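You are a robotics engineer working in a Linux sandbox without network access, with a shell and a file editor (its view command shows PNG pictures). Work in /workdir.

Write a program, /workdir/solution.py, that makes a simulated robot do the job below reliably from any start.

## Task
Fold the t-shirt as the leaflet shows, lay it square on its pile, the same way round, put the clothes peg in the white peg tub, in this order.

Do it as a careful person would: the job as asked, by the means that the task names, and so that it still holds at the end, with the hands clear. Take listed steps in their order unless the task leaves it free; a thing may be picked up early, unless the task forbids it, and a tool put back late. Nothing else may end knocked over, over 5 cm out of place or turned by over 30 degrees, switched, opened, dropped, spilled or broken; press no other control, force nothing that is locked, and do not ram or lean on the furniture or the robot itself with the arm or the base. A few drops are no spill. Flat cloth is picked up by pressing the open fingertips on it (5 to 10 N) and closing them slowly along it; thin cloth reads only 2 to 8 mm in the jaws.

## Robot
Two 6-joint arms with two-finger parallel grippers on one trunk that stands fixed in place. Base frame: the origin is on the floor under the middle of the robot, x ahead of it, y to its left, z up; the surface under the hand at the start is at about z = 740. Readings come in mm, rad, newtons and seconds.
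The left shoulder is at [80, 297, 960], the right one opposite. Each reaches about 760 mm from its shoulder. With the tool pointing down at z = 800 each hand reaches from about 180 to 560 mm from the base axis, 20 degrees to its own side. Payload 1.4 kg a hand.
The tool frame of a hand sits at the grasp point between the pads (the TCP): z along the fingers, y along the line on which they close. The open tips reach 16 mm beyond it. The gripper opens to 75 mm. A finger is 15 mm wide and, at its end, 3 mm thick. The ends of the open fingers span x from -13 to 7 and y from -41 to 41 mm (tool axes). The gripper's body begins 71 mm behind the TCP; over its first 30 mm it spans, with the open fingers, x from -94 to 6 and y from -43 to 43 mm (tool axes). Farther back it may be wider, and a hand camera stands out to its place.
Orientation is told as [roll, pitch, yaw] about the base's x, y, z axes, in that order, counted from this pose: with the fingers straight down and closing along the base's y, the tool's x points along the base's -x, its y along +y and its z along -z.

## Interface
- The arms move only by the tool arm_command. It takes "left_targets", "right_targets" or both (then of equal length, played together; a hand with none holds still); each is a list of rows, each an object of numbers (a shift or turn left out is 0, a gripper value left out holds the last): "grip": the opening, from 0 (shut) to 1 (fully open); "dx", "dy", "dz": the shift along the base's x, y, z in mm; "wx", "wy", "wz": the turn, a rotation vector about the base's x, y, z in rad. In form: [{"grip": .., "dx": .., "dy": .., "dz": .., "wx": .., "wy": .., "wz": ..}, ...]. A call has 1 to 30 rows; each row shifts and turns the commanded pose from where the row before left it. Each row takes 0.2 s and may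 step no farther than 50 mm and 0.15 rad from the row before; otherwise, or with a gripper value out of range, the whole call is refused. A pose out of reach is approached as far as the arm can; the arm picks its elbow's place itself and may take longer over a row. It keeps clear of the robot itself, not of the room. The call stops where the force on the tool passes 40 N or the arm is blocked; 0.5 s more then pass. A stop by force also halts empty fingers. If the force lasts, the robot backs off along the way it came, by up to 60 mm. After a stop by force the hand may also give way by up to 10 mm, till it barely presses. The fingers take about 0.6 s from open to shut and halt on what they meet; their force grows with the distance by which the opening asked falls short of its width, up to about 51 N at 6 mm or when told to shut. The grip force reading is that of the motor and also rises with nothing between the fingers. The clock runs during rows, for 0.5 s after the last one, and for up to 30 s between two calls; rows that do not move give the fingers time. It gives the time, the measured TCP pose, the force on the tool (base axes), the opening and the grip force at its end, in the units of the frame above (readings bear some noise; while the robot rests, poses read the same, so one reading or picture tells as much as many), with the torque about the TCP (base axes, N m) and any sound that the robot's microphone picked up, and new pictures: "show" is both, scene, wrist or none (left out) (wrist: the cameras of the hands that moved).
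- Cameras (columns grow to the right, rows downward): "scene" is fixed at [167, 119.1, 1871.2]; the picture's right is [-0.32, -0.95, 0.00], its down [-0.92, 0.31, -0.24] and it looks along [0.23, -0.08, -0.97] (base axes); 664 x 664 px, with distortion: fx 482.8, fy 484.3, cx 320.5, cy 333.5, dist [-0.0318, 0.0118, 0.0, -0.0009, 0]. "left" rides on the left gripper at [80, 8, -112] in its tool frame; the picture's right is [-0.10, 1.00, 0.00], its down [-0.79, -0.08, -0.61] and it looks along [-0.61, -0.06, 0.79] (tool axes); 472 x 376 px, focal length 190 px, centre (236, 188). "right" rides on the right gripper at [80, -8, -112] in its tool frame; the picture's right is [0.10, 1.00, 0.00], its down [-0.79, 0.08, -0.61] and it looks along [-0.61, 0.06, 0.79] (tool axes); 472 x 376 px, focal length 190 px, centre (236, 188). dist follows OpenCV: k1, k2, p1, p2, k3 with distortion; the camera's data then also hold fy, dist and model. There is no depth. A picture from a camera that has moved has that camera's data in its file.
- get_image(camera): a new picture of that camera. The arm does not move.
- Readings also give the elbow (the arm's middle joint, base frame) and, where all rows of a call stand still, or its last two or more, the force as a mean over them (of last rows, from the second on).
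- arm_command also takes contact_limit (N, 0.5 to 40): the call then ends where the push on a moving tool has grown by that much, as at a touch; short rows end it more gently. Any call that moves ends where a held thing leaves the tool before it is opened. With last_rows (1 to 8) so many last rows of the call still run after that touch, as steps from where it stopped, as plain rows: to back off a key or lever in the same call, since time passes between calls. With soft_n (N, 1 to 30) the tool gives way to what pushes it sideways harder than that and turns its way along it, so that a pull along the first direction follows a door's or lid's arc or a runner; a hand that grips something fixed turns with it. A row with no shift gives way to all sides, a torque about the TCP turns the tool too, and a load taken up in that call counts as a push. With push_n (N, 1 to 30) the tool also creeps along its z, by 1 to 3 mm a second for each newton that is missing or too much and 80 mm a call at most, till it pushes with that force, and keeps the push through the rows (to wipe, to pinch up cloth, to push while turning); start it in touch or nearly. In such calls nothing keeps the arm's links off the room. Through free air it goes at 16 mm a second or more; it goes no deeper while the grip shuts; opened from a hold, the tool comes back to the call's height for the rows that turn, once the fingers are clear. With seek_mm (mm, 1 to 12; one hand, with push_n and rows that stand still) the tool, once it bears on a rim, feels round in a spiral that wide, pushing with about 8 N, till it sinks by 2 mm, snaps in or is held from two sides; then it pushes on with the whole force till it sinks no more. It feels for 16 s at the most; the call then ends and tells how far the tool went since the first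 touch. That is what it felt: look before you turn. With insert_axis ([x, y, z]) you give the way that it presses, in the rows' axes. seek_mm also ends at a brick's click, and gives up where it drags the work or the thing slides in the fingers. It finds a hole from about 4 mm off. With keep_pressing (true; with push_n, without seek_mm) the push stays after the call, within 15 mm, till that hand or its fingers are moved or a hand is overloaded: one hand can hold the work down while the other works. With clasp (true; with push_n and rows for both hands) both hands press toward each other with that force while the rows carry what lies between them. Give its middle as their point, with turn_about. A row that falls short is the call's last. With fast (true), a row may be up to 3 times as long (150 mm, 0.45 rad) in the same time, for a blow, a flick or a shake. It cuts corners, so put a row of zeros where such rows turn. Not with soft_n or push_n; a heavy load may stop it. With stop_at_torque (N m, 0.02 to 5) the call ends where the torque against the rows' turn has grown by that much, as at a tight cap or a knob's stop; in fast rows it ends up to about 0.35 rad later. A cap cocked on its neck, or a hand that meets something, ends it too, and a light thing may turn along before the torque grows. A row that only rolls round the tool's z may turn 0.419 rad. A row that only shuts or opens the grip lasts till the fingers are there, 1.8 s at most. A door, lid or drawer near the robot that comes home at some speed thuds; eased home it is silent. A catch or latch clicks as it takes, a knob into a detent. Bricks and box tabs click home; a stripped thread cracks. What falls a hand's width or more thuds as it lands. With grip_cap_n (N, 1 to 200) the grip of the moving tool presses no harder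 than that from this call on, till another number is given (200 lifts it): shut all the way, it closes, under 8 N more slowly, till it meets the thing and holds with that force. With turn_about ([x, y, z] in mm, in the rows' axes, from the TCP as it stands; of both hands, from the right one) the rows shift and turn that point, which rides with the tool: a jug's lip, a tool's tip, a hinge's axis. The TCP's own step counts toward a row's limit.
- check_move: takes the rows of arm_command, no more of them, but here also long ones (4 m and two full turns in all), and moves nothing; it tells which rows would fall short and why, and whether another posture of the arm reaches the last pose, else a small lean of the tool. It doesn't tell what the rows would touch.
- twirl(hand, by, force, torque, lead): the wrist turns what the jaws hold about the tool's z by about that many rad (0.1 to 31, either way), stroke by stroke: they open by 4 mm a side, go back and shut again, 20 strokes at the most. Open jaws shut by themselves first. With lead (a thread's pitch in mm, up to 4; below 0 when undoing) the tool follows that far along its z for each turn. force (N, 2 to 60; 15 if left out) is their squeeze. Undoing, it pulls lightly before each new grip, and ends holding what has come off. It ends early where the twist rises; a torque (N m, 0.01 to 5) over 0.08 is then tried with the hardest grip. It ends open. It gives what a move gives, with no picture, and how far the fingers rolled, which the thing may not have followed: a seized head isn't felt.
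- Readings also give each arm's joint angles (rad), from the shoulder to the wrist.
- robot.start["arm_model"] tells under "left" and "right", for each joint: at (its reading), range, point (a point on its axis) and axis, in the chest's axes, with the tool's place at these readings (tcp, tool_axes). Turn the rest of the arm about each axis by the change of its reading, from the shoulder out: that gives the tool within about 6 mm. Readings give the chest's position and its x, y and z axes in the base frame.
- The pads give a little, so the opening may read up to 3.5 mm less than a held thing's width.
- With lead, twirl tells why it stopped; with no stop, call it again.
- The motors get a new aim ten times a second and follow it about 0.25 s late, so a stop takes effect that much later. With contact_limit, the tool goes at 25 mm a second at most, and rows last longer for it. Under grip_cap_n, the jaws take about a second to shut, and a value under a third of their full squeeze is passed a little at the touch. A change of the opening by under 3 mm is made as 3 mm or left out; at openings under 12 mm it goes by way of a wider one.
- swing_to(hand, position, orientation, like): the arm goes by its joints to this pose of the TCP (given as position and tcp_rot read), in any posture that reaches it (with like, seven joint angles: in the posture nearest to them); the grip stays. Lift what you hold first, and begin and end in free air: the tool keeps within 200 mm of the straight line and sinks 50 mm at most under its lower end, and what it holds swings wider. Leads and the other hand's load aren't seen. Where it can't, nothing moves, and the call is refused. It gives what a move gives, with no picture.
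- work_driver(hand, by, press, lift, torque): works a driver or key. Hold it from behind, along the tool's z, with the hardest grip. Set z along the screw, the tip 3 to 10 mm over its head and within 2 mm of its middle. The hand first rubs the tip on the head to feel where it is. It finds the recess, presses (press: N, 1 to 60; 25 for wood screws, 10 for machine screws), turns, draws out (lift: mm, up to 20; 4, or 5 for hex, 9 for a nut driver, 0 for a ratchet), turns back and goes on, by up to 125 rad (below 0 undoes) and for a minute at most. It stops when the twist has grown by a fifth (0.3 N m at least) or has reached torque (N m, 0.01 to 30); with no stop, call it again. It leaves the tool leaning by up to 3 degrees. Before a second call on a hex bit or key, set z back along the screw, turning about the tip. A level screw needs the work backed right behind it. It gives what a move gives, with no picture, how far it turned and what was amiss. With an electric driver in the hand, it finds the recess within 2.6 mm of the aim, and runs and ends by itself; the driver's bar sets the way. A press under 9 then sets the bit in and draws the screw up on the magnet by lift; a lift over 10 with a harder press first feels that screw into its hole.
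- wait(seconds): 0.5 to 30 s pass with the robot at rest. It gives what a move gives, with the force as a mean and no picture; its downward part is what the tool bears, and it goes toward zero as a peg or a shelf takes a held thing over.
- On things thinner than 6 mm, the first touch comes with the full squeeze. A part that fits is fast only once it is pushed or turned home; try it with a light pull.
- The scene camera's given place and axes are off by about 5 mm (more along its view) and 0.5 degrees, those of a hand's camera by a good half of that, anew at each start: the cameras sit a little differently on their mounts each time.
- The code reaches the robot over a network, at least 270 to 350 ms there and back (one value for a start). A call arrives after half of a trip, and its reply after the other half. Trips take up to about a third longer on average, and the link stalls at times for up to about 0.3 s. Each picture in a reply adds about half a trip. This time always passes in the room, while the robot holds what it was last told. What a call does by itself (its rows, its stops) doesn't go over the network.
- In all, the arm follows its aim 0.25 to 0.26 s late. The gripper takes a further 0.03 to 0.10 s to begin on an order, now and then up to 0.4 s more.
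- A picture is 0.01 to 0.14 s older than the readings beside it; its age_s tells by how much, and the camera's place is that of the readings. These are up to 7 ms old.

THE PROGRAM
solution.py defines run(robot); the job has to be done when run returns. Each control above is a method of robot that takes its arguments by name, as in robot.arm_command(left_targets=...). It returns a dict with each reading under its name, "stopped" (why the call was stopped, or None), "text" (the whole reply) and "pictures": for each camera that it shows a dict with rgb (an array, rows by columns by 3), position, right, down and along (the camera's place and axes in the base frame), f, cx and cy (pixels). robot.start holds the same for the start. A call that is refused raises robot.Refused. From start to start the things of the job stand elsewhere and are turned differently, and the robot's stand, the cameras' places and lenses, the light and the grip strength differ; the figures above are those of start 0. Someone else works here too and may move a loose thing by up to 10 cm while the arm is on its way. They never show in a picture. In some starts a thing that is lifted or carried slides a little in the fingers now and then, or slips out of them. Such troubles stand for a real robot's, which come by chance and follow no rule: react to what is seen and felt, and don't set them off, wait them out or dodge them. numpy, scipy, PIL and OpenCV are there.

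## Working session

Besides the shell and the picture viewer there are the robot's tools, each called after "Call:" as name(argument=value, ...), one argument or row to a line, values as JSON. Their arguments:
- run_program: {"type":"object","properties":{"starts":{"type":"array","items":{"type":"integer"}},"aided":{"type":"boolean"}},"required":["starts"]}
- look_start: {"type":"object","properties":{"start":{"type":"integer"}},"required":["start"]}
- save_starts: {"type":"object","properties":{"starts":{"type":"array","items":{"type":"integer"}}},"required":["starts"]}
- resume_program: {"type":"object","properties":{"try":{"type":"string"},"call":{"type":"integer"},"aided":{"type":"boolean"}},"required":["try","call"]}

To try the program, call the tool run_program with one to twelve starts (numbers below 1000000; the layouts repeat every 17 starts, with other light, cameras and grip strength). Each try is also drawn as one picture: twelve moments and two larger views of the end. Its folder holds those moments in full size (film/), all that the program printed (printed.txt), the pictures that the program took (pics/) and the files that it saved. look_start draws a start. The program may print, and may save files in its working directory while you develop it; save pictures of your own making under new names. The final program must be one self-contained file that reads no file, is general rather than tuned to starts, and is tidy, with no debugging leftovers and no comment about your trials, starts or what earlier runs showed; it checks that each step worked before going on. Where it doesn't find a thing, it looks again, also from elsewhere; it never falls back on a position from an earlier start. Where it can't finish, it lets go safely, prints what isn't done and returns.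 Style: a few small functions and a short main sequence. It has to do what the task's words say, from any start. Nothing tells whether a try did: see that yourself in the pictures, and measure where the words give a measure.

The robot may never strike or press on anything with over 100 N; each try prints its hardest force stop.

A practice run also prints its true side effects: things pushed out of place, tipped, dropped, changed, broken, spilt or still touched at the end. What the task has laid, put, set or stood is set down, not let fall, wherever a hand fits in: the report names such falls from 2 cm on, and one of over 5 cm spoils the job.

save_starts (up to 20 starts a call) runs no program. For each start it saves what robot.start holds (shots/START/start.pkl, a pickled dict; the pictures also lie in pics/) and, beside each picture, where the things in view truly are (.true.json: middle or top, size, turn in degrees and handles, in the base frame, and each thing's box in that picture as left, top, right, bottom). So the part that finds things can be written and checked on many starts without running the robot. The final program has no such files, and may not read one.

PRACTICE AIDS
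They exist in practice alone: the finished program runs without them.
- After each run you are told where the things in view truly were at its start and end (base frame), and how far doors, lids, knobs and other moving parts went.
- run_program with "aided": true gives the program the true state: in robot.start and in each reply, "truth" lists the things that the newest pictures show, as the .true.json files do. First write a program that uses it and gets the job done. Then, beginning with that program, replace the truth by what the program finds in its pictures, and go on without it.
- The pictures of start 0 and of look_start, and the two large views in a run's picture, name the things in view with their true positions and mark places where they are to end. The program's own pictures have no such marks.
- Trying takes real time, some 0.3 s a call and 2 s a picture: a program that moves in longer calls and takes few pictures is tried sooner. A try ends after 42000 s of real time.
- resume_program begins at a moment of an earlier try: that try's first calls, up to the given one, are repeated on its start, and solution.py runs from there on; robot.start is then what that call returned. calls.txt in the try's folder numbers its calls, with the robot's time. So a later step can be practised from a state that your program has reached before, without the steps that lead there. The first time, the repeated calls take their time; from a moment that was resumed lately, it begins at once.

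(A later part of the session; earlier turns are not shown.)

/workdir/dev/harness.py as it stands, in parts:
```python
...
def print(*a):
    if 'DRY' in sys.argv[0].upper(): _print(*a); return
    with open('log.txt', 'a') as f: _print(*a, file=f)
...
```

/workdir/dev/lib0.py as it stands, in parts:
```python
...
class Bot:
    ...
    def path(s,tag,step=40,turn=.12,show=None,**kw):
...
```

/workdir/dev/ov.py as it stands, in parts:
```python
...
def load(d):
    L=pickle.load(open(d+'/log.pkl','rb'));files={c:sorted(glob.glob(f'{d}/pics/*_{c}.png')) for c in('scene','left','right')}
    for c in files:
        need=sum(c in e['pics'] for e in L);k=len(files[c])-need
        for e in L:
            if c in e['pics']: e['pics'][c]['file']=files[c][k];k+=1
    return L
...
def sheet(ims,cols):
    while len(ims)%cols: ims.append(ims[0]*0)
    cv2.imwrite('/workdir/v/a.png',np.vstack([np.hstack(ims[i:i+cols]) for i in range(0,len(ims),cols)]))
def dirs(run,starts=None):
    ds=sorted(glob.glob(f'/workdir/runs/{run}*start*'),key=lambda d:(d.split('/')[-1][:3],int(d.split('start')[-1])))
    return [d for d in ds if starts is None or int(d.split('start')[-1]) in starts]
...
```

View /workdir/v/b.png

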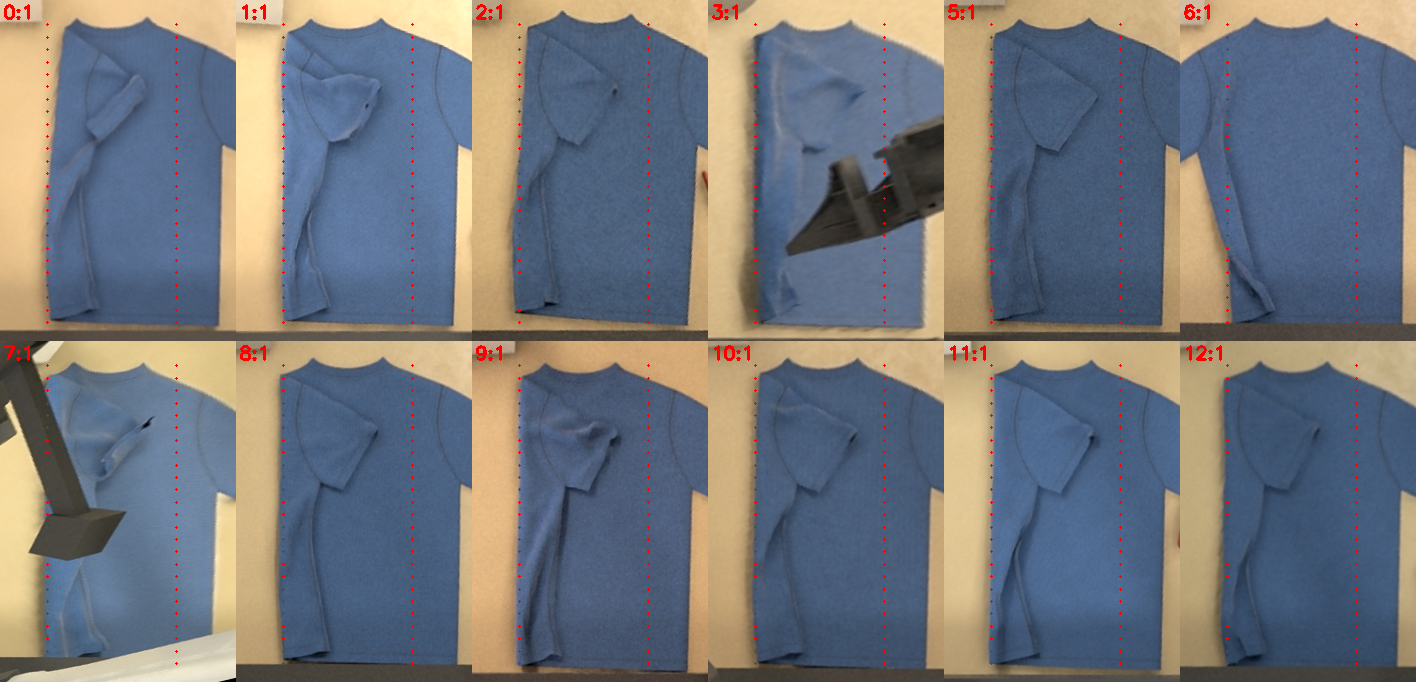

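View /workdir/v/a.png

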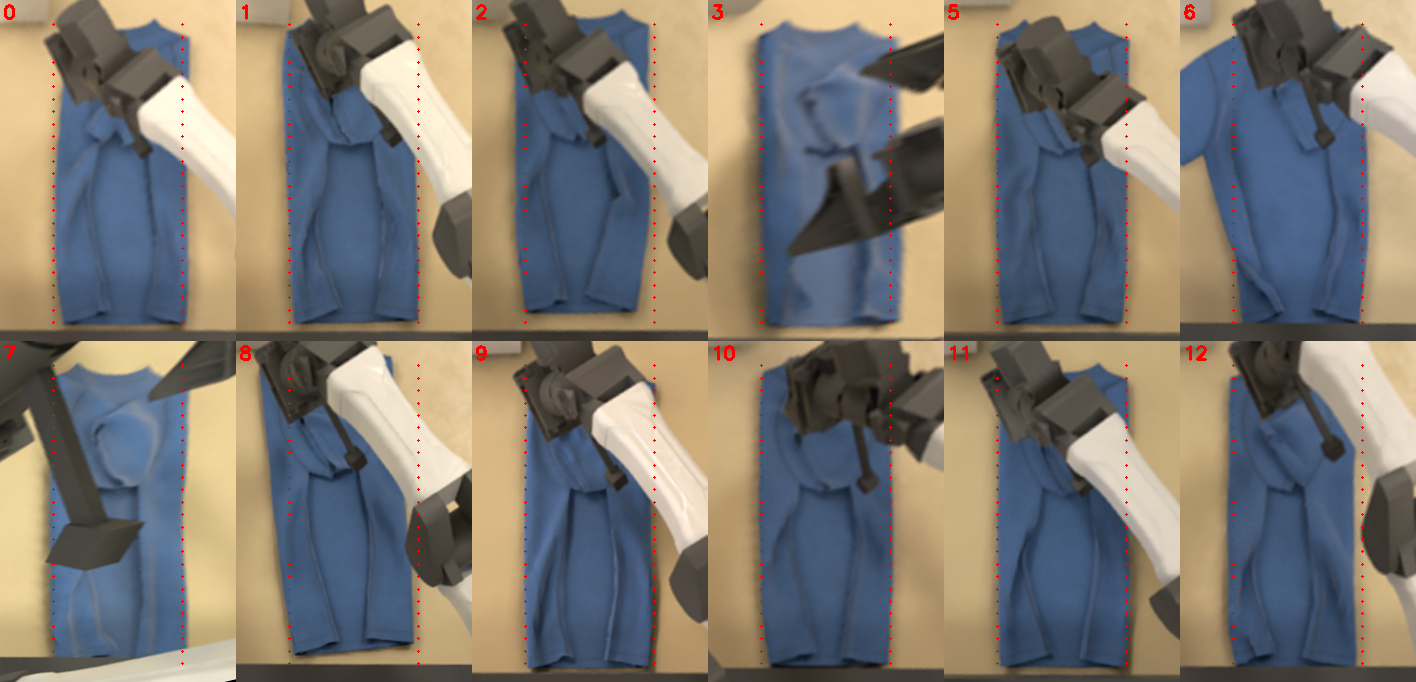

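```bash
cd /workdir; for s in 8 2 6; do echo "== $s"; grep -E "^ +[0-9]+ (flip|let_go|hover)|flip \[|truth" runs/006_start$s/log.txt | sed -e 's/T=[0-9]* //' | cut -c1-135; done; cat > /tmp/t.py <<'E'
import sys;sys.path.insert(0,'/workdir/dev')
from ov import *
for d in dirs('006',[8,2,5]):
    L=load(d);print(d[-8:])
    for i,e in enumerate(L):
        t=[t for t in e['rep'].get('truth',[]) if 'club' in t['name']]
        if t and i>10: print('  ',i+1,e['who'],np.round(t[0]['neck'][:2]),np.round(t[0]['own_corners'][:2]).tolist(),t[0].get('top_z'))
E
python /tmp/t.py
```

```text
== 8
   truth {'centre': [434.0, -70.0, 742.0], 'corners': [[561.0, 205.0, 743.0], [174.0, 112.0, 743.0], [174.0, -252.0, 742.0], [561.0, -3
   flip [231.2 114.2] 0 -25 -> [231.8  -3.8 752. ] 0 -25
 11 hover     t=34.1 l tip [230.3 101.2 805.6] miss [-0.9  1.  -1.4] F [0.8, -0.7, 2.1] w 36.0 0.0 
 12 hover     t=35.9 l tip [232.   98.7 784.8] miss [ 0.7 -1.4 -2.2] F [1.6, 0.4, 2.9] w 36.0 0.1 
 13 hover     t=37.5 l tip [230.9 101.2 774.5] miss [-0.3  1.1  0.5] F [0.3, 0.0, 2.7] w 36.0 0.1 
 15 flip      t=44.9 l tip [239.7  -9.7 754. ] miss [ 7.9 -5.9  2. ] F [-2.5, 4.0, 0.5] w 4.1 16.9 
 16 let_go    t=47.6 l tip [233.1 -47.3 830.2] miss [ 1.1 -3.5 -1.8] F [0.1, 1.2, -2.6] w 30.0 0.2 
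   flip [494.8 175.1] 45 24 -> [538.4 -96.2 752. ] -32 44
 19 hover     t=55.0 l tip [494.5 166.8 806.7] miss [-8.1 -0.5 -0.3] F [0.3, 0.4, 1.9] w 30.0 0.1 
 20 hover     t=56.8 l tip [499.4 165.  787.3] miss [-3.2 -2.3  0.3] F [1.3, 0.3, 2.6] w 30.0 0.0 
 21 hover     t=58.4 l tip [502.5 166.4 773.3] miss [-0.1 -0.9 -0.7] F [0.9, 0.6, 2.9] w 30.0 0.0 
 23 flip      t=67.7 l tip [538.7 -94.2 753.2] miss [0.3 2.  1.2] F [-8.3, 8.5, 2.3] w 1.8 56.6 
 24 let_go    t=70.5 l tip [ 541.5 -144.7  828. ] miss [ 2.9 -8.4 -4. ] F [0.5, 0.8, -2.0] w 29.7 0.0 
   truth {'centre': [435.0, -97.0, 744.0], 'corners': [[641.0, 40.0, 750.0], [181.0, 35.0, 748.0], [173.0, -247.0, 742.0], [561.0, -344
   flip [ 231.2 -245.5] 0 -25 -> [ 231.9 -113.5  752. ] 0 -25
 29 hover     t=85.7 r tip [ 218.5 -234.1  807.8] miss [-12.8  -2.6   0.8] F [0.4, -0.3, 1.5] w 36.0 0.0 
 30 hover     t=87.5 r tip [ 227.2 -232.   784.6] miss [-4.1 -0.4 -2.4] F [0.3, -0.4, 2.7] w 36.0 0.1 
 31 hover     t=89.2 r tip [ 231.6 -231.1  774.9] miss [0.3 0.4 0.9] F [0.4, 1.1, 3.0] w 36.0 0.1 
 33 flip      t=96.5 r tip [ 233.4 -114.7  753.8] miss [ 1.5 -1.2  1.8] F [-5.0, -4.7, 3.4] w 3.9 21.4 
 34 let_go    t=99.0 r tip [239.9 -67.2 827.8] miss [ 7.8  6.3 -4.2] F [-0.7, -1.3, -1.3] w 30.0 0.0 
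   flip [ 482.1 -297.9] -47 4 -> [538.4 -21.  752. ] 32 24
 37 hover     t=106.6 r tip [ 489.5 -286.3  810.7] miss [-0.7  4.2  3.7] F [0.6, 0.0, 3.7] w 30.0 0.0 
 38 hover     t=108.4 r tip [ 490.6 -286.   790.4] miss [0.4 4.4 3.4] F [1.4, 0.6, 3.9] w 30.0 0.0 
 39 hover     t=110.1 r tip [ 488.4 -289.6  773.5] miss [-1.8  0.8 -0.5] F [-1.7, -0.1, 1.9] w 30.0 0.0 
 41 flip      t=119.3 r tip [534.6 -24.7 755.4] miss [-3.8 -3.7  3.4] F [-10.8, -6.9, 5.1] w 2.8 10.2 
 42 let_go    t=122.2 r tip [547.1  26.9 823.3] miss [ 8.5  7.9 -8.7] F [1.6, 0.8, -2.2] w 30.2 0.1 
== 2
   truth {'centre': [434.0, -20.0, 742.0], 'corners': [[561.0, 255.0, 743.0], [174.0, 162.0, 743.0], [174.0, -202.0, 742.0], [561.0, -2
   flip [213.  159.1] 0 -25 -> [213.   41.1 752. ] 0 -25
 11 hover     t=34.8 l tip [203.1 150.3 806.9] miss [-9.9  5.2 -0.1] F [0.4, 0.2, 0.8] w 35.7 0.1 
 12 hover     t=36.7 l tip [208.3 146.9 786.5] miss [-4.7  1.8 -0.5] F [0.1, -0.3, 2.0] w 35.7 0.0 
 13 hover     t=38.4 l tip [214.  144.2 772.9] miss [ 1.  -0.9 -1.1] F [-0.4, 0.2, 3.3] w 35.7 0.1 
 15 flip      t=45.9 l tip [217.4  40.4 752.9] miss [ 4.4 -0.7  0.9] F [-3.8, 4.8, 2.1] w 4.0 11.3 
 16 let_go    t=48.7 l tip [219.3  -4.7 833. ] miss [ 6.2 -5.8  1. ] F [0.6, 1.1, -1.0] w 30.0 0.1 
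   flip [502.1 229.2] 43 20 -> [544.7 -54.9 752. ] -32 40
 19 hover     t=56.1 l tip [500.2 217.9 805.3] miss [-10.8  -1.7  -1.7] F [0.6, 0.8, 1.8] w 34.0 0.0 
 20 hover     t=58.0 l tip [510.6 216.  786.6] miss [-0.3 -3.7 -0.4] F [0.5, -0.4, 3.9] w 34.0 0.0 
 21 hover     t=59.7 l tip [511.3 218.2 775.4] miss [ 0.3 -1.5  1.4] F [-0.1, 0.0, 3.0] w 34.0 0.1 
 23 flip      t=69.1 l tip [542.2 -50.4 750.4] miss [-2.4  4.5 -1.6] F [-9.4, 7.2, 3.3] w 2.9 53.1 
 24 let_go    t=72.0 l tip [547.1 -99.7 833.5] miss [ 2.4 -4.8  1.5] F [-1.3, 1.4, -2.3] w 29.6 0.1 
   truth {'centre': [439.0, -52.0, 744.0], 'corners': [[191.0, 92.0, 749.0], [170.0, -188.0, 742.0], [550.0, -301.0, 741.0], [653.0, 71
   flip [ 206.5 -190.7] -3 -25 -> [213.8 -66.6 752. ] -3 -25
 29 hover     t=87.6 r tip [ 199.1 -179.8  807.3] miss [-8.3 -3.2  0.3] F [-0.1, 0.1, 2.1] w 36.5 0.0 
 30 hover     t=89.5 r tip [ 203.8 -177.2  786.8] miss [-3.6 -0.6 -0.2] F [0.6, 0.5, 3.5] w 36.5 0.1 
 31 hover     t=91.2 r tip [ 203.7 -177.4  774.5] miss [-3.7 -0.7  0.5] F [-2.7, -1.3, 3.9] w 36.5 0.1 
 32 hover     t=92.6 r tip [ 204.4 -177.5  764.5] miss [-3.  -0.8 -1.5] F [-4.4, 0.2, 2.4] w 36.5 0.2 
 33 hover     t=94.1 r tip [ 208.8 -175.9  761.5] miss [1.4 0.8 1.5] F [-3.2, -0.2, 2.8] w 36.5 0.0 
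 35 flip      t=101.3 r tip [211.5 -72.8 754.1] miss [-2.3 -6.2  2.1] F [-2.4, -5.1, 4.3] w 4.8 9.1 
 36 let_go    t=104.1 r tip [224.7 -16.8 830.3] miss [ 8.5 10.  -1.7] F [0.3, -1.5, -1.3] w 29.8 0.0 
   flip [ 480.8 -285.3] -47 12 -> [550.5   9.8 752. ] 29 32
 39 hover     t=111.9 r tip [ 487.1 -272.6  812.8] miss [-3.2  3.9  5.8] F [2.4, 0.2, 4.3] w 33.8 0.1 
 40 hover     t=113.9 r tip [ 492.9 -273.   794.1] miss [2.6 3.5 7.1] F [-0.4, 1.3, 2.7] w 33.8 0.1 
 41 hover     t=115.6 r tip [ 488.8 -275.4  773.6] miss [-1.5  1.1 -0.4] F [-0.8, 0.4, 2.1] w 33.8 0.1 
 43 flip      t=125.0 r tip [547.1   3.6 751. ] miss [-3.4 -6.2 -1. ] F [-9.8, -6.4, 4.3] w 4.8 8.8 
 44 let_go    t=127.8 r tip [553.2  56.6 814.6] miss [  0.3   6.9 -17.4] F [1.1, -0.1, -2.9] w 30.0 0.0 
== 6
   truth {'centre': [434.0, 80.0, 742.0], 'corners': [[561.0, 355.0, 743.0], [174.0, 262.0, 743.0], [174.0, -102.0, 742.0], [561.0, -19
   flip [216. 264.] 0 -25 -> [215.7 150.  752. ] 0 -25
 11 hover     t=34.3 l tip [204.7 251.  808.7] miss [-11.2   3.    1.7] F [0.6, 0.4, 1.7] w 40.3 0.0 
 12 hover     t=36.2 l tip [212.  248.5 785.2] miss [-4.   0.5 -1.8] F [0.2, 2.3, 2.9] w 40.3 0.1 
 13 hover     t=37.9 l tip [216.1 248.2 774.6] miss [0.1 0.2 0.6] F [-2.3, 1.3, 3.2] w 40.3 0.0 
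 15 flip      t=45.4 l tip [217.9 150.1 753.4] miss [2.3 0.1 1.4] F [-3.7, 3.9, 2.8] w 3.3 8.2 
 16 let_go    t=48.1 l tip [221.9 103.9 831.9] miss [ 6.3 -6.1 -0.1] F [1.1, 0.8, -2.0] w 30.3 0.0 
   flip [495.5 329.6] 42 0 -> [540.7  57.7 752. ] -32 20
 19 hover     t=55.5 l tip [500.9 316.4 805.5] miss [-4.7 -2.  -1.5] F [0.1, -1.1, 1.9] w 38.1 0.1 
 20 hover     t=57.4 l tip [507.4 316.  788.1] miss [ 1.8 -2.5  1.1] F [-0.1, -0.6, 2.4] w 38.1 0.0 
 21 hover     t=59.1 l tip [505.4 318.2 771.6] miss [-0.1 -0.2 -2.4] F [2.2, -0.5, 1.8] w 38.1 0.0 
 23 flip      t=68.7 l tip [540.3  55.7 755. ] miss [-0.4 -2.   3. ] F [-10.1, 4.9, 0.9] w 0.0 40.9 
 24 let_go    t=71.7 l tip [547.1  13.3 833.1] miss [ 6.6 -4.5  1.1] F [5.2, -1.4, -1.9] w 30.0 0.1 
   truth {'centre': [430.0, 73.0, 744.0], 'corners': [[175.0, 175.0, 752.0], [172.0, -99.0, 742.0], [548.0, -200.0, 743.0], [671.0, 140
   flip [213.  -96.5] 0 -25 -> [213.5  17.5 752. ] 0 -25
 29 hover     t=87.7 r tip [208.3 -83.5 805.3] miss [-4.8 -3.1 -1.7] F [0.8, 0.3, 1.2] w 40.0 0.0 
 30 hover     t=89.6 r tip [212.6 -79.1 784.6] miss [-0.4  1.3 -2.4] F [0.2, -1.2, 3.2] w 40.0 0.1 
 31 hover     t=91.2 r tip [210.7 -81.5 773.2] miss [-2.4 -1.  -0.8] F [-1.3, 1.0, 2.1] w 40.0 0.1 
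 32 hover     t=92.7 r tip [211.8 -80.7 765.9] miss [-1.3 -0.2 -0.1] F [-1.8, -0.7, 3.1] w 40.0 0.0 
 34 flip      t=100.1 r tip [219.4  20.9 756. ] miss [5.9 3.4 4. ] F [-4.6, -6.0, 2.4] w 3.3 6.6 
 35 let_go    t=102.9 r tip [217.7  62.4 834.8] miss [4.  4.8 2.8] F [0.4, -1.2, -1.8] w 30.0 0.0 
   flip [ 492.1 -163.6] -42 25 -> [539.2 107.2 752. ] 32 45
 38 hover     t=110.5 r tip [ 499.  -150.9  806.7] miss [-3.1  1.6 -0.3] F [1.1, -0.6, 2.3] w 37.7 0.0 
 39 hover     t=112.4 r tip [ 502.7 -149.5  788.1] miss [0.5 3.  1.1] F [0.4, -0.6, 3.5] w 37.7 0.1 
 40 hover     t=114.1 r tip [ 502.2 -151.5  774.6] miss [0.1 0.9 0.6] F [0.8, -0.3, 4.0] w 37.7 0.1 
 42 flip      t=123.7 r tip [536.3 102.8 750. ] miss [-2.9 -4.5 -2. ] F [-7.0, -8.0, 3.0] w 1.9 52.6 
 43 let_go    t=126.8 r tip [542.6 152.7 840.8] miss [3.1 5.5 8.8] F [4.1, 3.7, -2.2] w 30.0 0.0 
6_start2
   12 hover [658. -20.] [[174.0, -202.0, 742.0], [174.0, 162.0, 743.0]] 747.0
   13 hover [658. -20.] [[174.0, -202.0, 742.0], [174.0, 162.0, 743.0]] 747.0
   14 pinch [656. -20.] [[168.0, -192.0, 742.0], [187.0, 149.0, 751.0]] 755.0
   15 flip [655. -19.] [[168.0, -192.0, 742.0], [193.0, 58.0, 760.0]] 765.0
   16 let_go [655. -19.] [[168.0, -192.0, 742.0], [192.0, 30.0, 757.0]] 764.0
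   17 look [655. -19.] [[168.0, -192.0, 742.0], [192.0, 30.0, 757.0]] 764.0
   18 aside [655. -19.] [[168.0, -192.0, 742.0], [192.0, 30.0, 757.0]] 764.0
   19 hover [655. -19.] [[168.0, -192.0, 742.0], [192.0, 30.0, 757.0]] 764.0
   20 hover [655. -19.] [[168.0, -192.0, 742.0], [192.0, 30.0, 757.0]] 764.0
   21 hover [655. -19.] [[168.0, -192.0, 742.0], [192.0, 30.0, 757.0]] 764.0
   22 pinch [653. -18.] [[168.0, -192.0, 742.0], [194.0, 31.0, 757.0]] 764.0
   23 flip [662. -40.] [[170.0, -188.0, 742.0], [206.0, 32.0, 757.0]] 773.0
   24 let_go [663. -41.] [[170.0, -188.0, 742.0], [206.0, 32.0, 756.0]] 765.0
   25 look [663. -41.] [[170.0, -188.0, 742.0], [206.0, 32.0, 756.0]] 765.0
   26 look [663. -41.] [[170.0, -188.0, 742.0], [206.0, 32.0, 756.0]] 765.0
   27 park [663. -41.] [[170.0, -188.0, 742.0], [206.0, 32.0, 756.0]] 765.0
   28 aside [663. -41.] [[170.0, -188.0, 742.0], [206.0, 32.0, 756.0]] 765.0
   29 hover [663. -41.] [[170.0, -188.0, 742.0], [206.0, 32.0, 756.0]] 765.0
   30 hover [663. -41.] [[170.0, -188.0, 742.0], [206.0, 32.0, 756.0]] 765.0
   31 hover [663. -41.] [[170.0, -188.0, 742.0], [206.0, 32.0, 756.0]] 765.0
   32 hover [663. -41.] [[170.0, -188.0, 742.0], [206.0, 32.0, 756.0]] 765.0
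   33 hover [663. -41.] [[170.0, -188.0, 742.0], [206.0, 32.0, 756.0]] 765.0
   34 pinch [660. -43.] [[181.0, -178.0, 742.0], [201.0, 25.0, 756.0]] 765.0
   35 flip [658. -44.] [[198.0, -83.0, 754.0], [201.0, 26.0, 756.0]] 765.0
   36 let_go [658. -44.] [[199.0, -31.0, 763.0], [205.0, 29.0, 756.0]] 765.0
   37 look [658. -44.] [[199.0, -31.0, 763.0], [205.0, 29.0, 756.0]] 765.0
   38 aside [658. -44.] [[199.0, -31.0, 763.0], [205.0, 29.0, 756.0]] 765.0
   39 hover [658. -44.] [[199.0, -31.0, 763.0], [205.0, 29.0, 756.0]] 765.0
   40 hover [658. -44.] [[199.0, -31.0, 763.0], [205.0, 29.0, 756.0]] 765.0
   41 hover [658. -44.] [[199.0, -31.0, 763.0], [205.0, 29.0, 756.0]] 765.0
   42 pinch [654. -49.] [[198.0, -33.0, 763.0], [205.0, 29.0, 756.0]] 764.0
   43 flip [662. -34.] [[214.0, -7.0, 755.0], [205.0, 29.0, 756.0]] 779.0
   44 let_go [670. -14.] [[221.0, -10.0, 756.0], [210.0, 27.0, 756.0]] 772.0
6_start5
   12 hover [658.  30.] [[174.0, -152.0, 742.0], [174.0, 212.0, 743.0]] 747.0
   13 hover [658.  30.] [[174.0, -152.0, 742.0], [174.0, 212.0, 743.0]] 747.0
   14 pinch [656.  30.] [[170.0, -143.0, 742.0], [207.0, 204.0, 753.0]] 757.0
   15 flip [655.  32.] [[170.0, -143.0, 742.0], [194.0, 110.0, 765.0]] 772.0
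   16 let_go [655.  32.] [[170.0, -143.0, 742.0], [191.0, 93.0, 764.0]] 770.0
   17 look [655.  32.] [[170.0, -143.0, 742.0], [191.0, 93.0, 764.0]] 770.0
   18 aside [655.  32.] [[170.0, -143.0, 742.0], [191.0, 93.0, 764.0]] 770.0
   19 hover [655.  32.] [[170.0, -143.0, 742.0], [191.0, 93.0, 764.0]] 770.0
   20 hover [655.  32.] [[170.0, -143.0, 742.0], [191.0, 93.0, 764.0]] 770.0
   21 hover [655.  32.] [[170.0, -143.0, 742.0], [191.0, 93.0, 764.0]] 770.0
   22 pinch [648.  38.] [[170.0, -143.0, 742.0], [191.0, 95.0, 763.0]] 771.0
   23 flip [652.  32.] [[170.0, -143.0, 742.0], [195.0, 57.0, 750.0]] 776.0
   24 let_go [652.  32.] [[170.0, -143.0, 742.0], [195.0, 57.0, 750.0]] 761.0
   25 look [652.  32.] [[170.0, -143.0, 742.0], [195.0, 57.0, 750.0]] 761.0
   26 look [652.  32.] [[170.0, -143.0, 742.0], [195.0, 57.0, 750.0]] 761.0
   27 park [652.  32.] [[170.0, -143.0, 742.0], [195.0, 57.0, 750.0]] 761.0
   28 aside [652.  32.] [[170.0, -143.0, 742.0], [195.0, 57.0, 750.0]] 761.0
   29 hover [652.  32.] [[170.0, -143.0, 742.0], [195.0, 57.0, 750.0]] 761.0
   30 hover [652.  32.] [[170.0, -143.0, 742.0], [195.0, 57.0, 750.0]] 761.0
   31 hover [652.  32.] [[170.0, -143.0, 742.0], [195.0, 57.0, 750.0]] 761.0
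   32 pinch [650.  30.] [[180.0, -142.0, 750.0], [189.0, 45.0, 750.0]] 761.0
   33 flip [650.  30.] [[188.0, -50.0, 763.0], [189.0, 45.0, 750.0]] 764.0
   34 let_go [648.  28.] [[190.0, 4.0, 765.0], [191.0, 51.0, 750.0]] 766.0
   35 look [648.  28.] [[190.0, 4.0, 765.0], [191.0, 51.0, 750.0]] 766.0
   36 aside [648.  28.] [[190.0, 4.0, 765.0], [191.0, 51.0, 750.0]] 766.0
   37 hover [648.  28.] [[190.0, 4.0, 765.0], [191.0, 51.0, 750.0]] 766.0
   38 hover [648.  28.] [[190.0, 4.0, 765.0], [191.0, 51.0, 750.0]] 766.0
   39 hover [648.  28.] [[190.0, 4.0, 765.0], [191.0, 51.0, 750.0]] 766.0
   40 hover [648.  28.] [[190.0, 4.0, 765.0], [191.0, 51.0, 750.0]] 766.0
   41 hover [648.  28.] [[190.0, 4.0, 765.0], [191.0, 51.0, 750.0]] 766.0
   42 pinch [646.  25.] [[190.0, 2.0, 763.0], [191.0, 51.0, 750.0]] 765.0
   43 flip [649.  34.] [[190.0, 1.0, 756.0], [191.0, 51.0, 750.0]] 780.0
   44 let_go [649.  34.] [[190.0, 0.0, 756.0], [191.0, 51.0, 750.0]] 769.0
6_start8
   12 hover [658. -70.] [[174.0, -252.0, 742.0], [174.0, 112.0, 743.0]] 747.0
   13 hover [658. -70.] [[174.0, -252.0, 742.0], [174.0, 112.0, 743.0]] 747.0
   14 pinch [658. -70.] [[173.0, -247.0, 742.0], [193.0, 113.0, 743.0]] 753.0
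   15 flip [658. -70.] [[173.0, -247.0, 742.0], [195.0, 11.0, 757.0]] 766.0
   16 let_go [658. -70.] [[173.0, -247.0, 742.0], [191.0, -23.0, 761.0]] 764.0
   17 look [658. -70.] [[173.0, -247.0, 742.0], [191.0, -23.0, 762.0]] 764.0
   18 aside [658. -70.] [[173.0, -247.0, 742.0], [191.0, -23.0, 762.0]] 764.0
   19 hover [658. -70.] [[173.0, -247.0, 742.0], [191.0, -23.0, 762.0]] 764.0
   20 hover [658. -70.] [[173.0, -247.0, 742.0], [191.0, -23.0, 762.0]] 764.0
   21 hover [658. -70.] [[173.0, -247.0, 742.0], [191.0, -23.0, 762.0]] 764.0
   22 pinch [655. -68.] [[173.0, -247.0, 742.0], [192.0, -22.0, 763.0]] 764.0
   23 flip [656. -70.] [[173.0, -247.0, 742.0], [194.0, -33.0, 757.0]] 764.0
   24 let_go [656. -70.] [[173.0, -247.0, 742.0], [194.0, -33.0, 757.0]] 763.0
   25 look [656. -70.] [[173.0, -247.0, 742.0], [194.0, -33.0, 757.0]] 763.0
   26 look [656. -70.] [[173.0, -247.0, 742.0], [194.0, -33.0, 757.0]] 763.0
   27 park [656. -70.] [[173.0, -247.0, 742.0], [194.0, -33.0, 757.0]] 763.0
   28 aside [656. -70.] [[173.0, -247.0, 742.0], [194.0, -33.0, 757.0]] 763.0
   29 hover [656. -70.] [[173.0, -247.0, 742.0], [194.0, -33.0, 757.0]] 763.0
   30 hover [656. -70.] [[173.0, -247.0, 742.0], [194.0, -33.0, 757.0]] 763.0
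   31 hover [656. -70.] [[173.0, -247.0, 742.0], [194.0, -33.0, 757.0]] 763.0
   32 pinch [654. -72.] [[182.0, -245.0, 752.0], [189.0, -40.0, 756.0]] 763.0
   33 flip [653. -73.] [[193.0, -132.0, 765.0], [189.0, -40.0, 756.0]] 768.0
   34 let_go [653. -73.] [[190.0, -87.0, 766.0], [189.0, -38.0, 756.0]] 768.0
   35 look [653. -73.] [[190.0, -87.0, 766.0], [189.0, -38.0, 756.0]] 768.0
   36 aside [653. -73.] [[190.0, -87.0, 766.0], [189.0, -38.0, 756.0]] 768.0
   37 hover [653. -73.] [[190.0, -87.0, 766.0], [189.0, -38.0, 756.0]] 768.0
   38 hover [653. -73.] [[190.0, -87.0, 766.0], [189.0, -38.0, 756.0]] 768.0
   39 hover [653. -73.] [[190.0, -87.0, 766.0], [189.0, -38.0, 756.0]] 768.0
   40 pinch [648. -80.] [[190.0, -88.0, 765.0], [189.0, -38.0, 756.0]] 766.0
   41 flip [658. -61.] [[195.0, -89.0, 760.0], [193.0, -38.0, 756.0]] 781.0
   42 let_go [675. -26.] [[214.0, -90.0, 758.0], [209.0, -38.0, 756.0]] 766.0
```

```bash
cd /workdir; cat > /tmp/e.py <<'E'
import sys;sys.path.insert(0,'/workdir/dev')
from ov import *
ims=[]
for d in dirs('006',[5,10,9]):
    L=load(d)
    E=[e for e in L if e['who']=='look' and len(e['pics'])==2][-2:]
    F=[e for e in L if e['who']=='flip'][-1]
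    for e,c in((E[0],'right'),(E[1],'right'),(F,'right')):
        im=cv2.imread(e['pics'][c]['file']);im=cv2.resize(im,(472,376))[:250][::-1,::-1]
        im=np.clip((im/255)**.8*300,0,255).astype('u1');cv2.putText(im,d.split('start')[-1],(3,18),0,.6,(0,0,255),2);ims.append(im)
sheet(ims,3)
E
python /tmp/e.py; python - <<'E'
import sys;sys.path.insert(0,'/workdir/dev')
from ov import *
for d in dirs('006'):
    L=load(d);print(d[-8:],[(e['who'][:3],int([t for t in e['rep']['truth'] if 'club' in t['name']][0]['top_z'])-740) for e in L if e['who']=='let_go'])
print([t for t in L[-1]['rep']['truth'] if 'club' in t['name']][0])
E
```

```text
6_start0 [('let', 25), ('let', 30), ('let', 30), ('let', 32)]
6_start1 [('let', 27), ('let', 34), ('let', 31), ('let', 35)]
6_start2 [('let', 24), ('let', 25), ('let', 25), ('let', 32)]
6_start3 [('let', 22), ('let', 34), ('let', 34), ('let', 33)]
6_start5 [('let', 30), ('let', 21), ('let', 26), ('let', 29)]
6_start6 [('let', 26), ('let', 26), ('let', 27), ('let', 27)]
6_start7 [('let', 32), ('let', 31), ('let', 29), ('let', 28)]
6_start8 [('let', 24), ('let', 23), ('let', 28), ('let', 26)]
6_start9 [('let', 27), ('let', 27), ('let', 27), ('let', 28)]
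_start10 [('let', 24), ('let', 26), ('let', 29), ('let', 28)]
_start11 [('let', 26), ('let', 30), ('let', 29), ('let', 29)]
_start12 [('let', 25), ('let', 29), ('let', 29), ('let', 34)]
{'name': 'blue club t-shirt', 'centre': [430.0, -110.0, 747.0], 'corners': [[639.0, -10.0, 746.0], [175.0, -20.0, 753.0], [173.0, -210.0, 755.0], [641.0, -211.0, 742.0]], 'top_z': 774.0, 'own_corners': [[185.0, -136.0, 753.0], [194.0, -78.0, 756.0], [562.0, -144.0, 757.0], [557.0, -55.0, 768.0]], 'lies_open': 0.54, 'neck': [648.0, -126.0, 742.0]}
```

View /workdir/v/a.png

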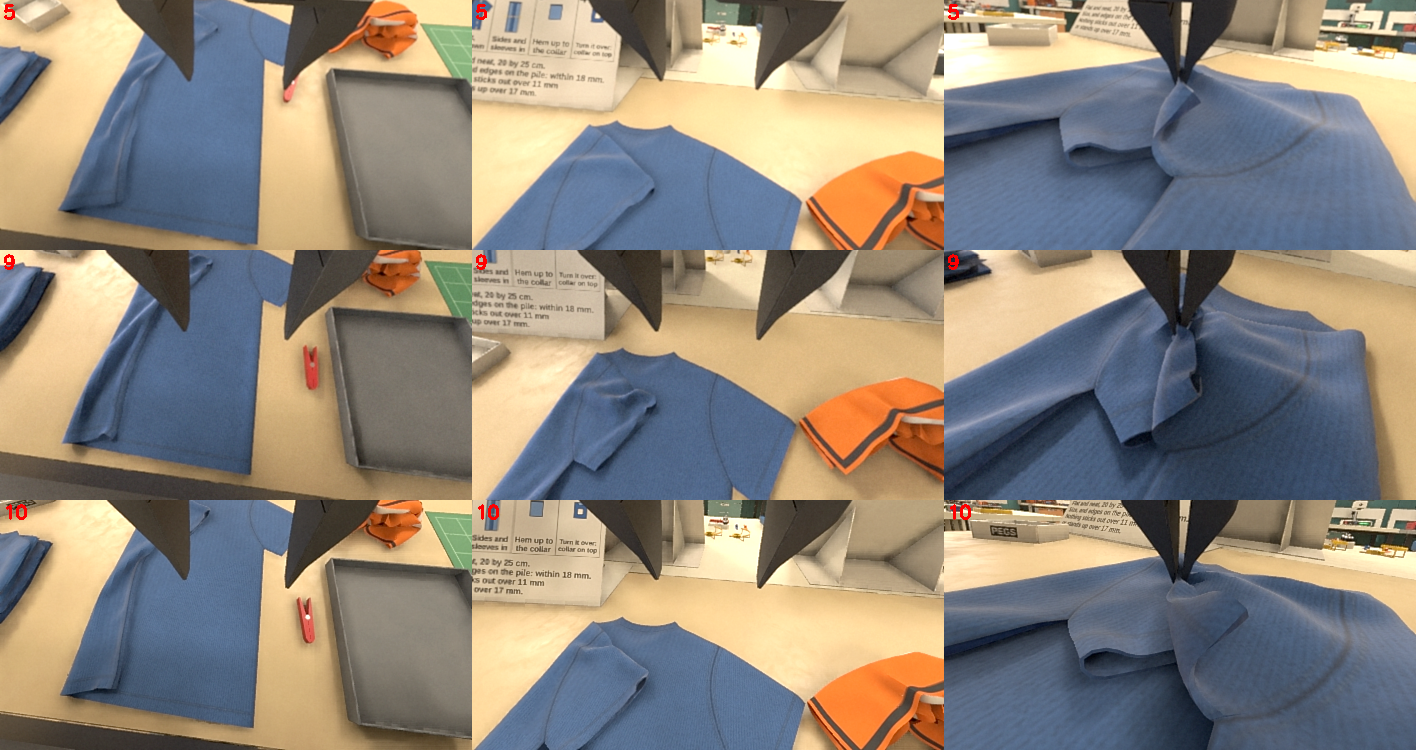

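```bash
cd /workdir; cat dev/dry.py | head -60; cat dev/flt.awk
```

```text
"kinematic dry run with a flat synthetic picture"
import sys,importlib.util
sys.path.insert(0,'/workdir/dev')
from kin import *
from fit0 import POLY
class Fake:
    class Refused(Exception):pass
    def __init__(s,i):
        s.start=start(i); T=truth(i); s.start['truth']=list(T.values()); s.k={h:Kin(s.start['arm_model'][h]) for h in('left','right')}
        s.q={h:s.k[h].at.copy() for h in s.k}; s.c={h:s.k[h].fk(s.q[h]) for h in s.k}; s.t=0; s.g={h:1 for h in s.k}
        t=T['blue club t-shirt'];s.org=np.array([t['own_corners'][0][0],t['neck'][1]]);s.paint([POLY+s.org])
        s.mount={h:(s.c[h][1].T@(s.start['pictures'][h]['position']-s.c[h][0]),Rm(s.start['pictures'][h])@s.c[h][1]) for h in s.k}
        s.start['pictures']={c:s.pic(c) for c in('scene','left','right')}
    def paint(s,polys):
        s.tex=np.full((1200,1800,3),(215,180,130),'u1')
        for p in polys: cv2.fillPoly(s.tex,[((p+[0,900])[:,::-1]*16).round().astype('i4')],(50,90,150),cv2.LINE_AA,4)
    def pic(s,c):
        p=dict(s.start['pictures'][c])
        if c!='scene':
            P,R=s.k[c].fk(s.q[c]);p['position']=P+R@s.mount[c][0];p['right'],p['down'],p['along']=s.mount[c][1]@R.T
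        h,w=p['rgb'].shape[:2];uv=np.stack(np.meshgrid(np.arange(w),np.arange(h)),-1).reshape(-1,2)
        d=ray(p,uv);G=p['position']+d*((742-p['position'][2])/np.minimum(d[:,2:],-.01));G=G.reshape(h,w,3).astype('f4')
        p['rgb']=cv2.remap(s.tex,G[...,1]+900,G[...,0],cv2.INTER_LINEAR)
        if c!='scene':p['rgb'][200:]=40
        return p
    def arm_command(s,**a):
        n=0;moved=[]
        for h in s.k:
            worst=0
            for r in a.get(h+'_targets',[]):
                d=np.array([r.get(k,0) for k in('dx','dy','dz')]);w=np.array([r.get(k,0) for k in('wx','wy','wz')])
                m=3 if a.get('fast') else 1
                assert np.linalg.norm(d)<=50.01*m and np.linalg.norm(w)<=.1501*m,(d,w)
                s.g[h]=r.get('grip',s.g[h]); assert 0<=s.g[h]<=1
                s.c[h]=(s.c[h][0]+d,Rot.from_rotvec(w).as_matrix()@s.c[h][1])
                q,e=s.k[h].ik(*s.c[h],s.q[h]);worst=max(worst,e)
                fr=np.radians([0.42,1.4,.85,.85,.77,.85]);s.q[h]=np.clip(s.q[h],q-fr,q+fr)
            n=max(n,len(a.get(h+'_targets',[])))
            if h+'_targets' in a: moved.append(h)
            if worst>2: print('   !!!',h,'short by',round(worst),s.q[h])
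        assert 1<=n<=30
        s.t+=.2*n+.9
        cams={'both':['scene']+moved,'scene':['scene'],'wrist':moved}.get(a.get('show'),[])
        o=dict(t=s.t,stopped=None,text='',pictures={c:s.pic(c) for c in cams},truth=s.start['truth'])
        for h in s.k:
            p,R=s.k[h].fk(s.q[h])
            o.update({h+'_position':p.tolist(),h+'_tcp_rot':Rot.from_matrix(R@R0).as_euler('xyz').tolist(),h+'_contact_force':[0,0,0],h+'_gripper_width':max(3,75*s.g[h]),h+'_gripper_force':50*(s.g[h]<.03),h+'_joint angles':np.insert(s.q[h],2,0).tolist()})
        return o
if __name__=='__main__':
    import os;os.chdir('/tmp')
    sp=importlib.util.spec_from_file_location('s','/workdir/solution.py');m=importlib.util.module_from_spec(sp);sp.loader.exec_module(m)
    for i in sys.argv[1:]: print('== start',i);f=Fake(int(i));m.run(f);print('== time',f.t)
/miss/{s=$0; sub(/.*miss \[/,"",s); sub(/\].*/,"",s); n=split(s,a," "); if ($2!="pinch" && $2!="slide" && a[1]^2+a[2]^2+a[3]^2>49) print; next} !/truth|flip|sleeve|refit|shirt|neck/{print}
```

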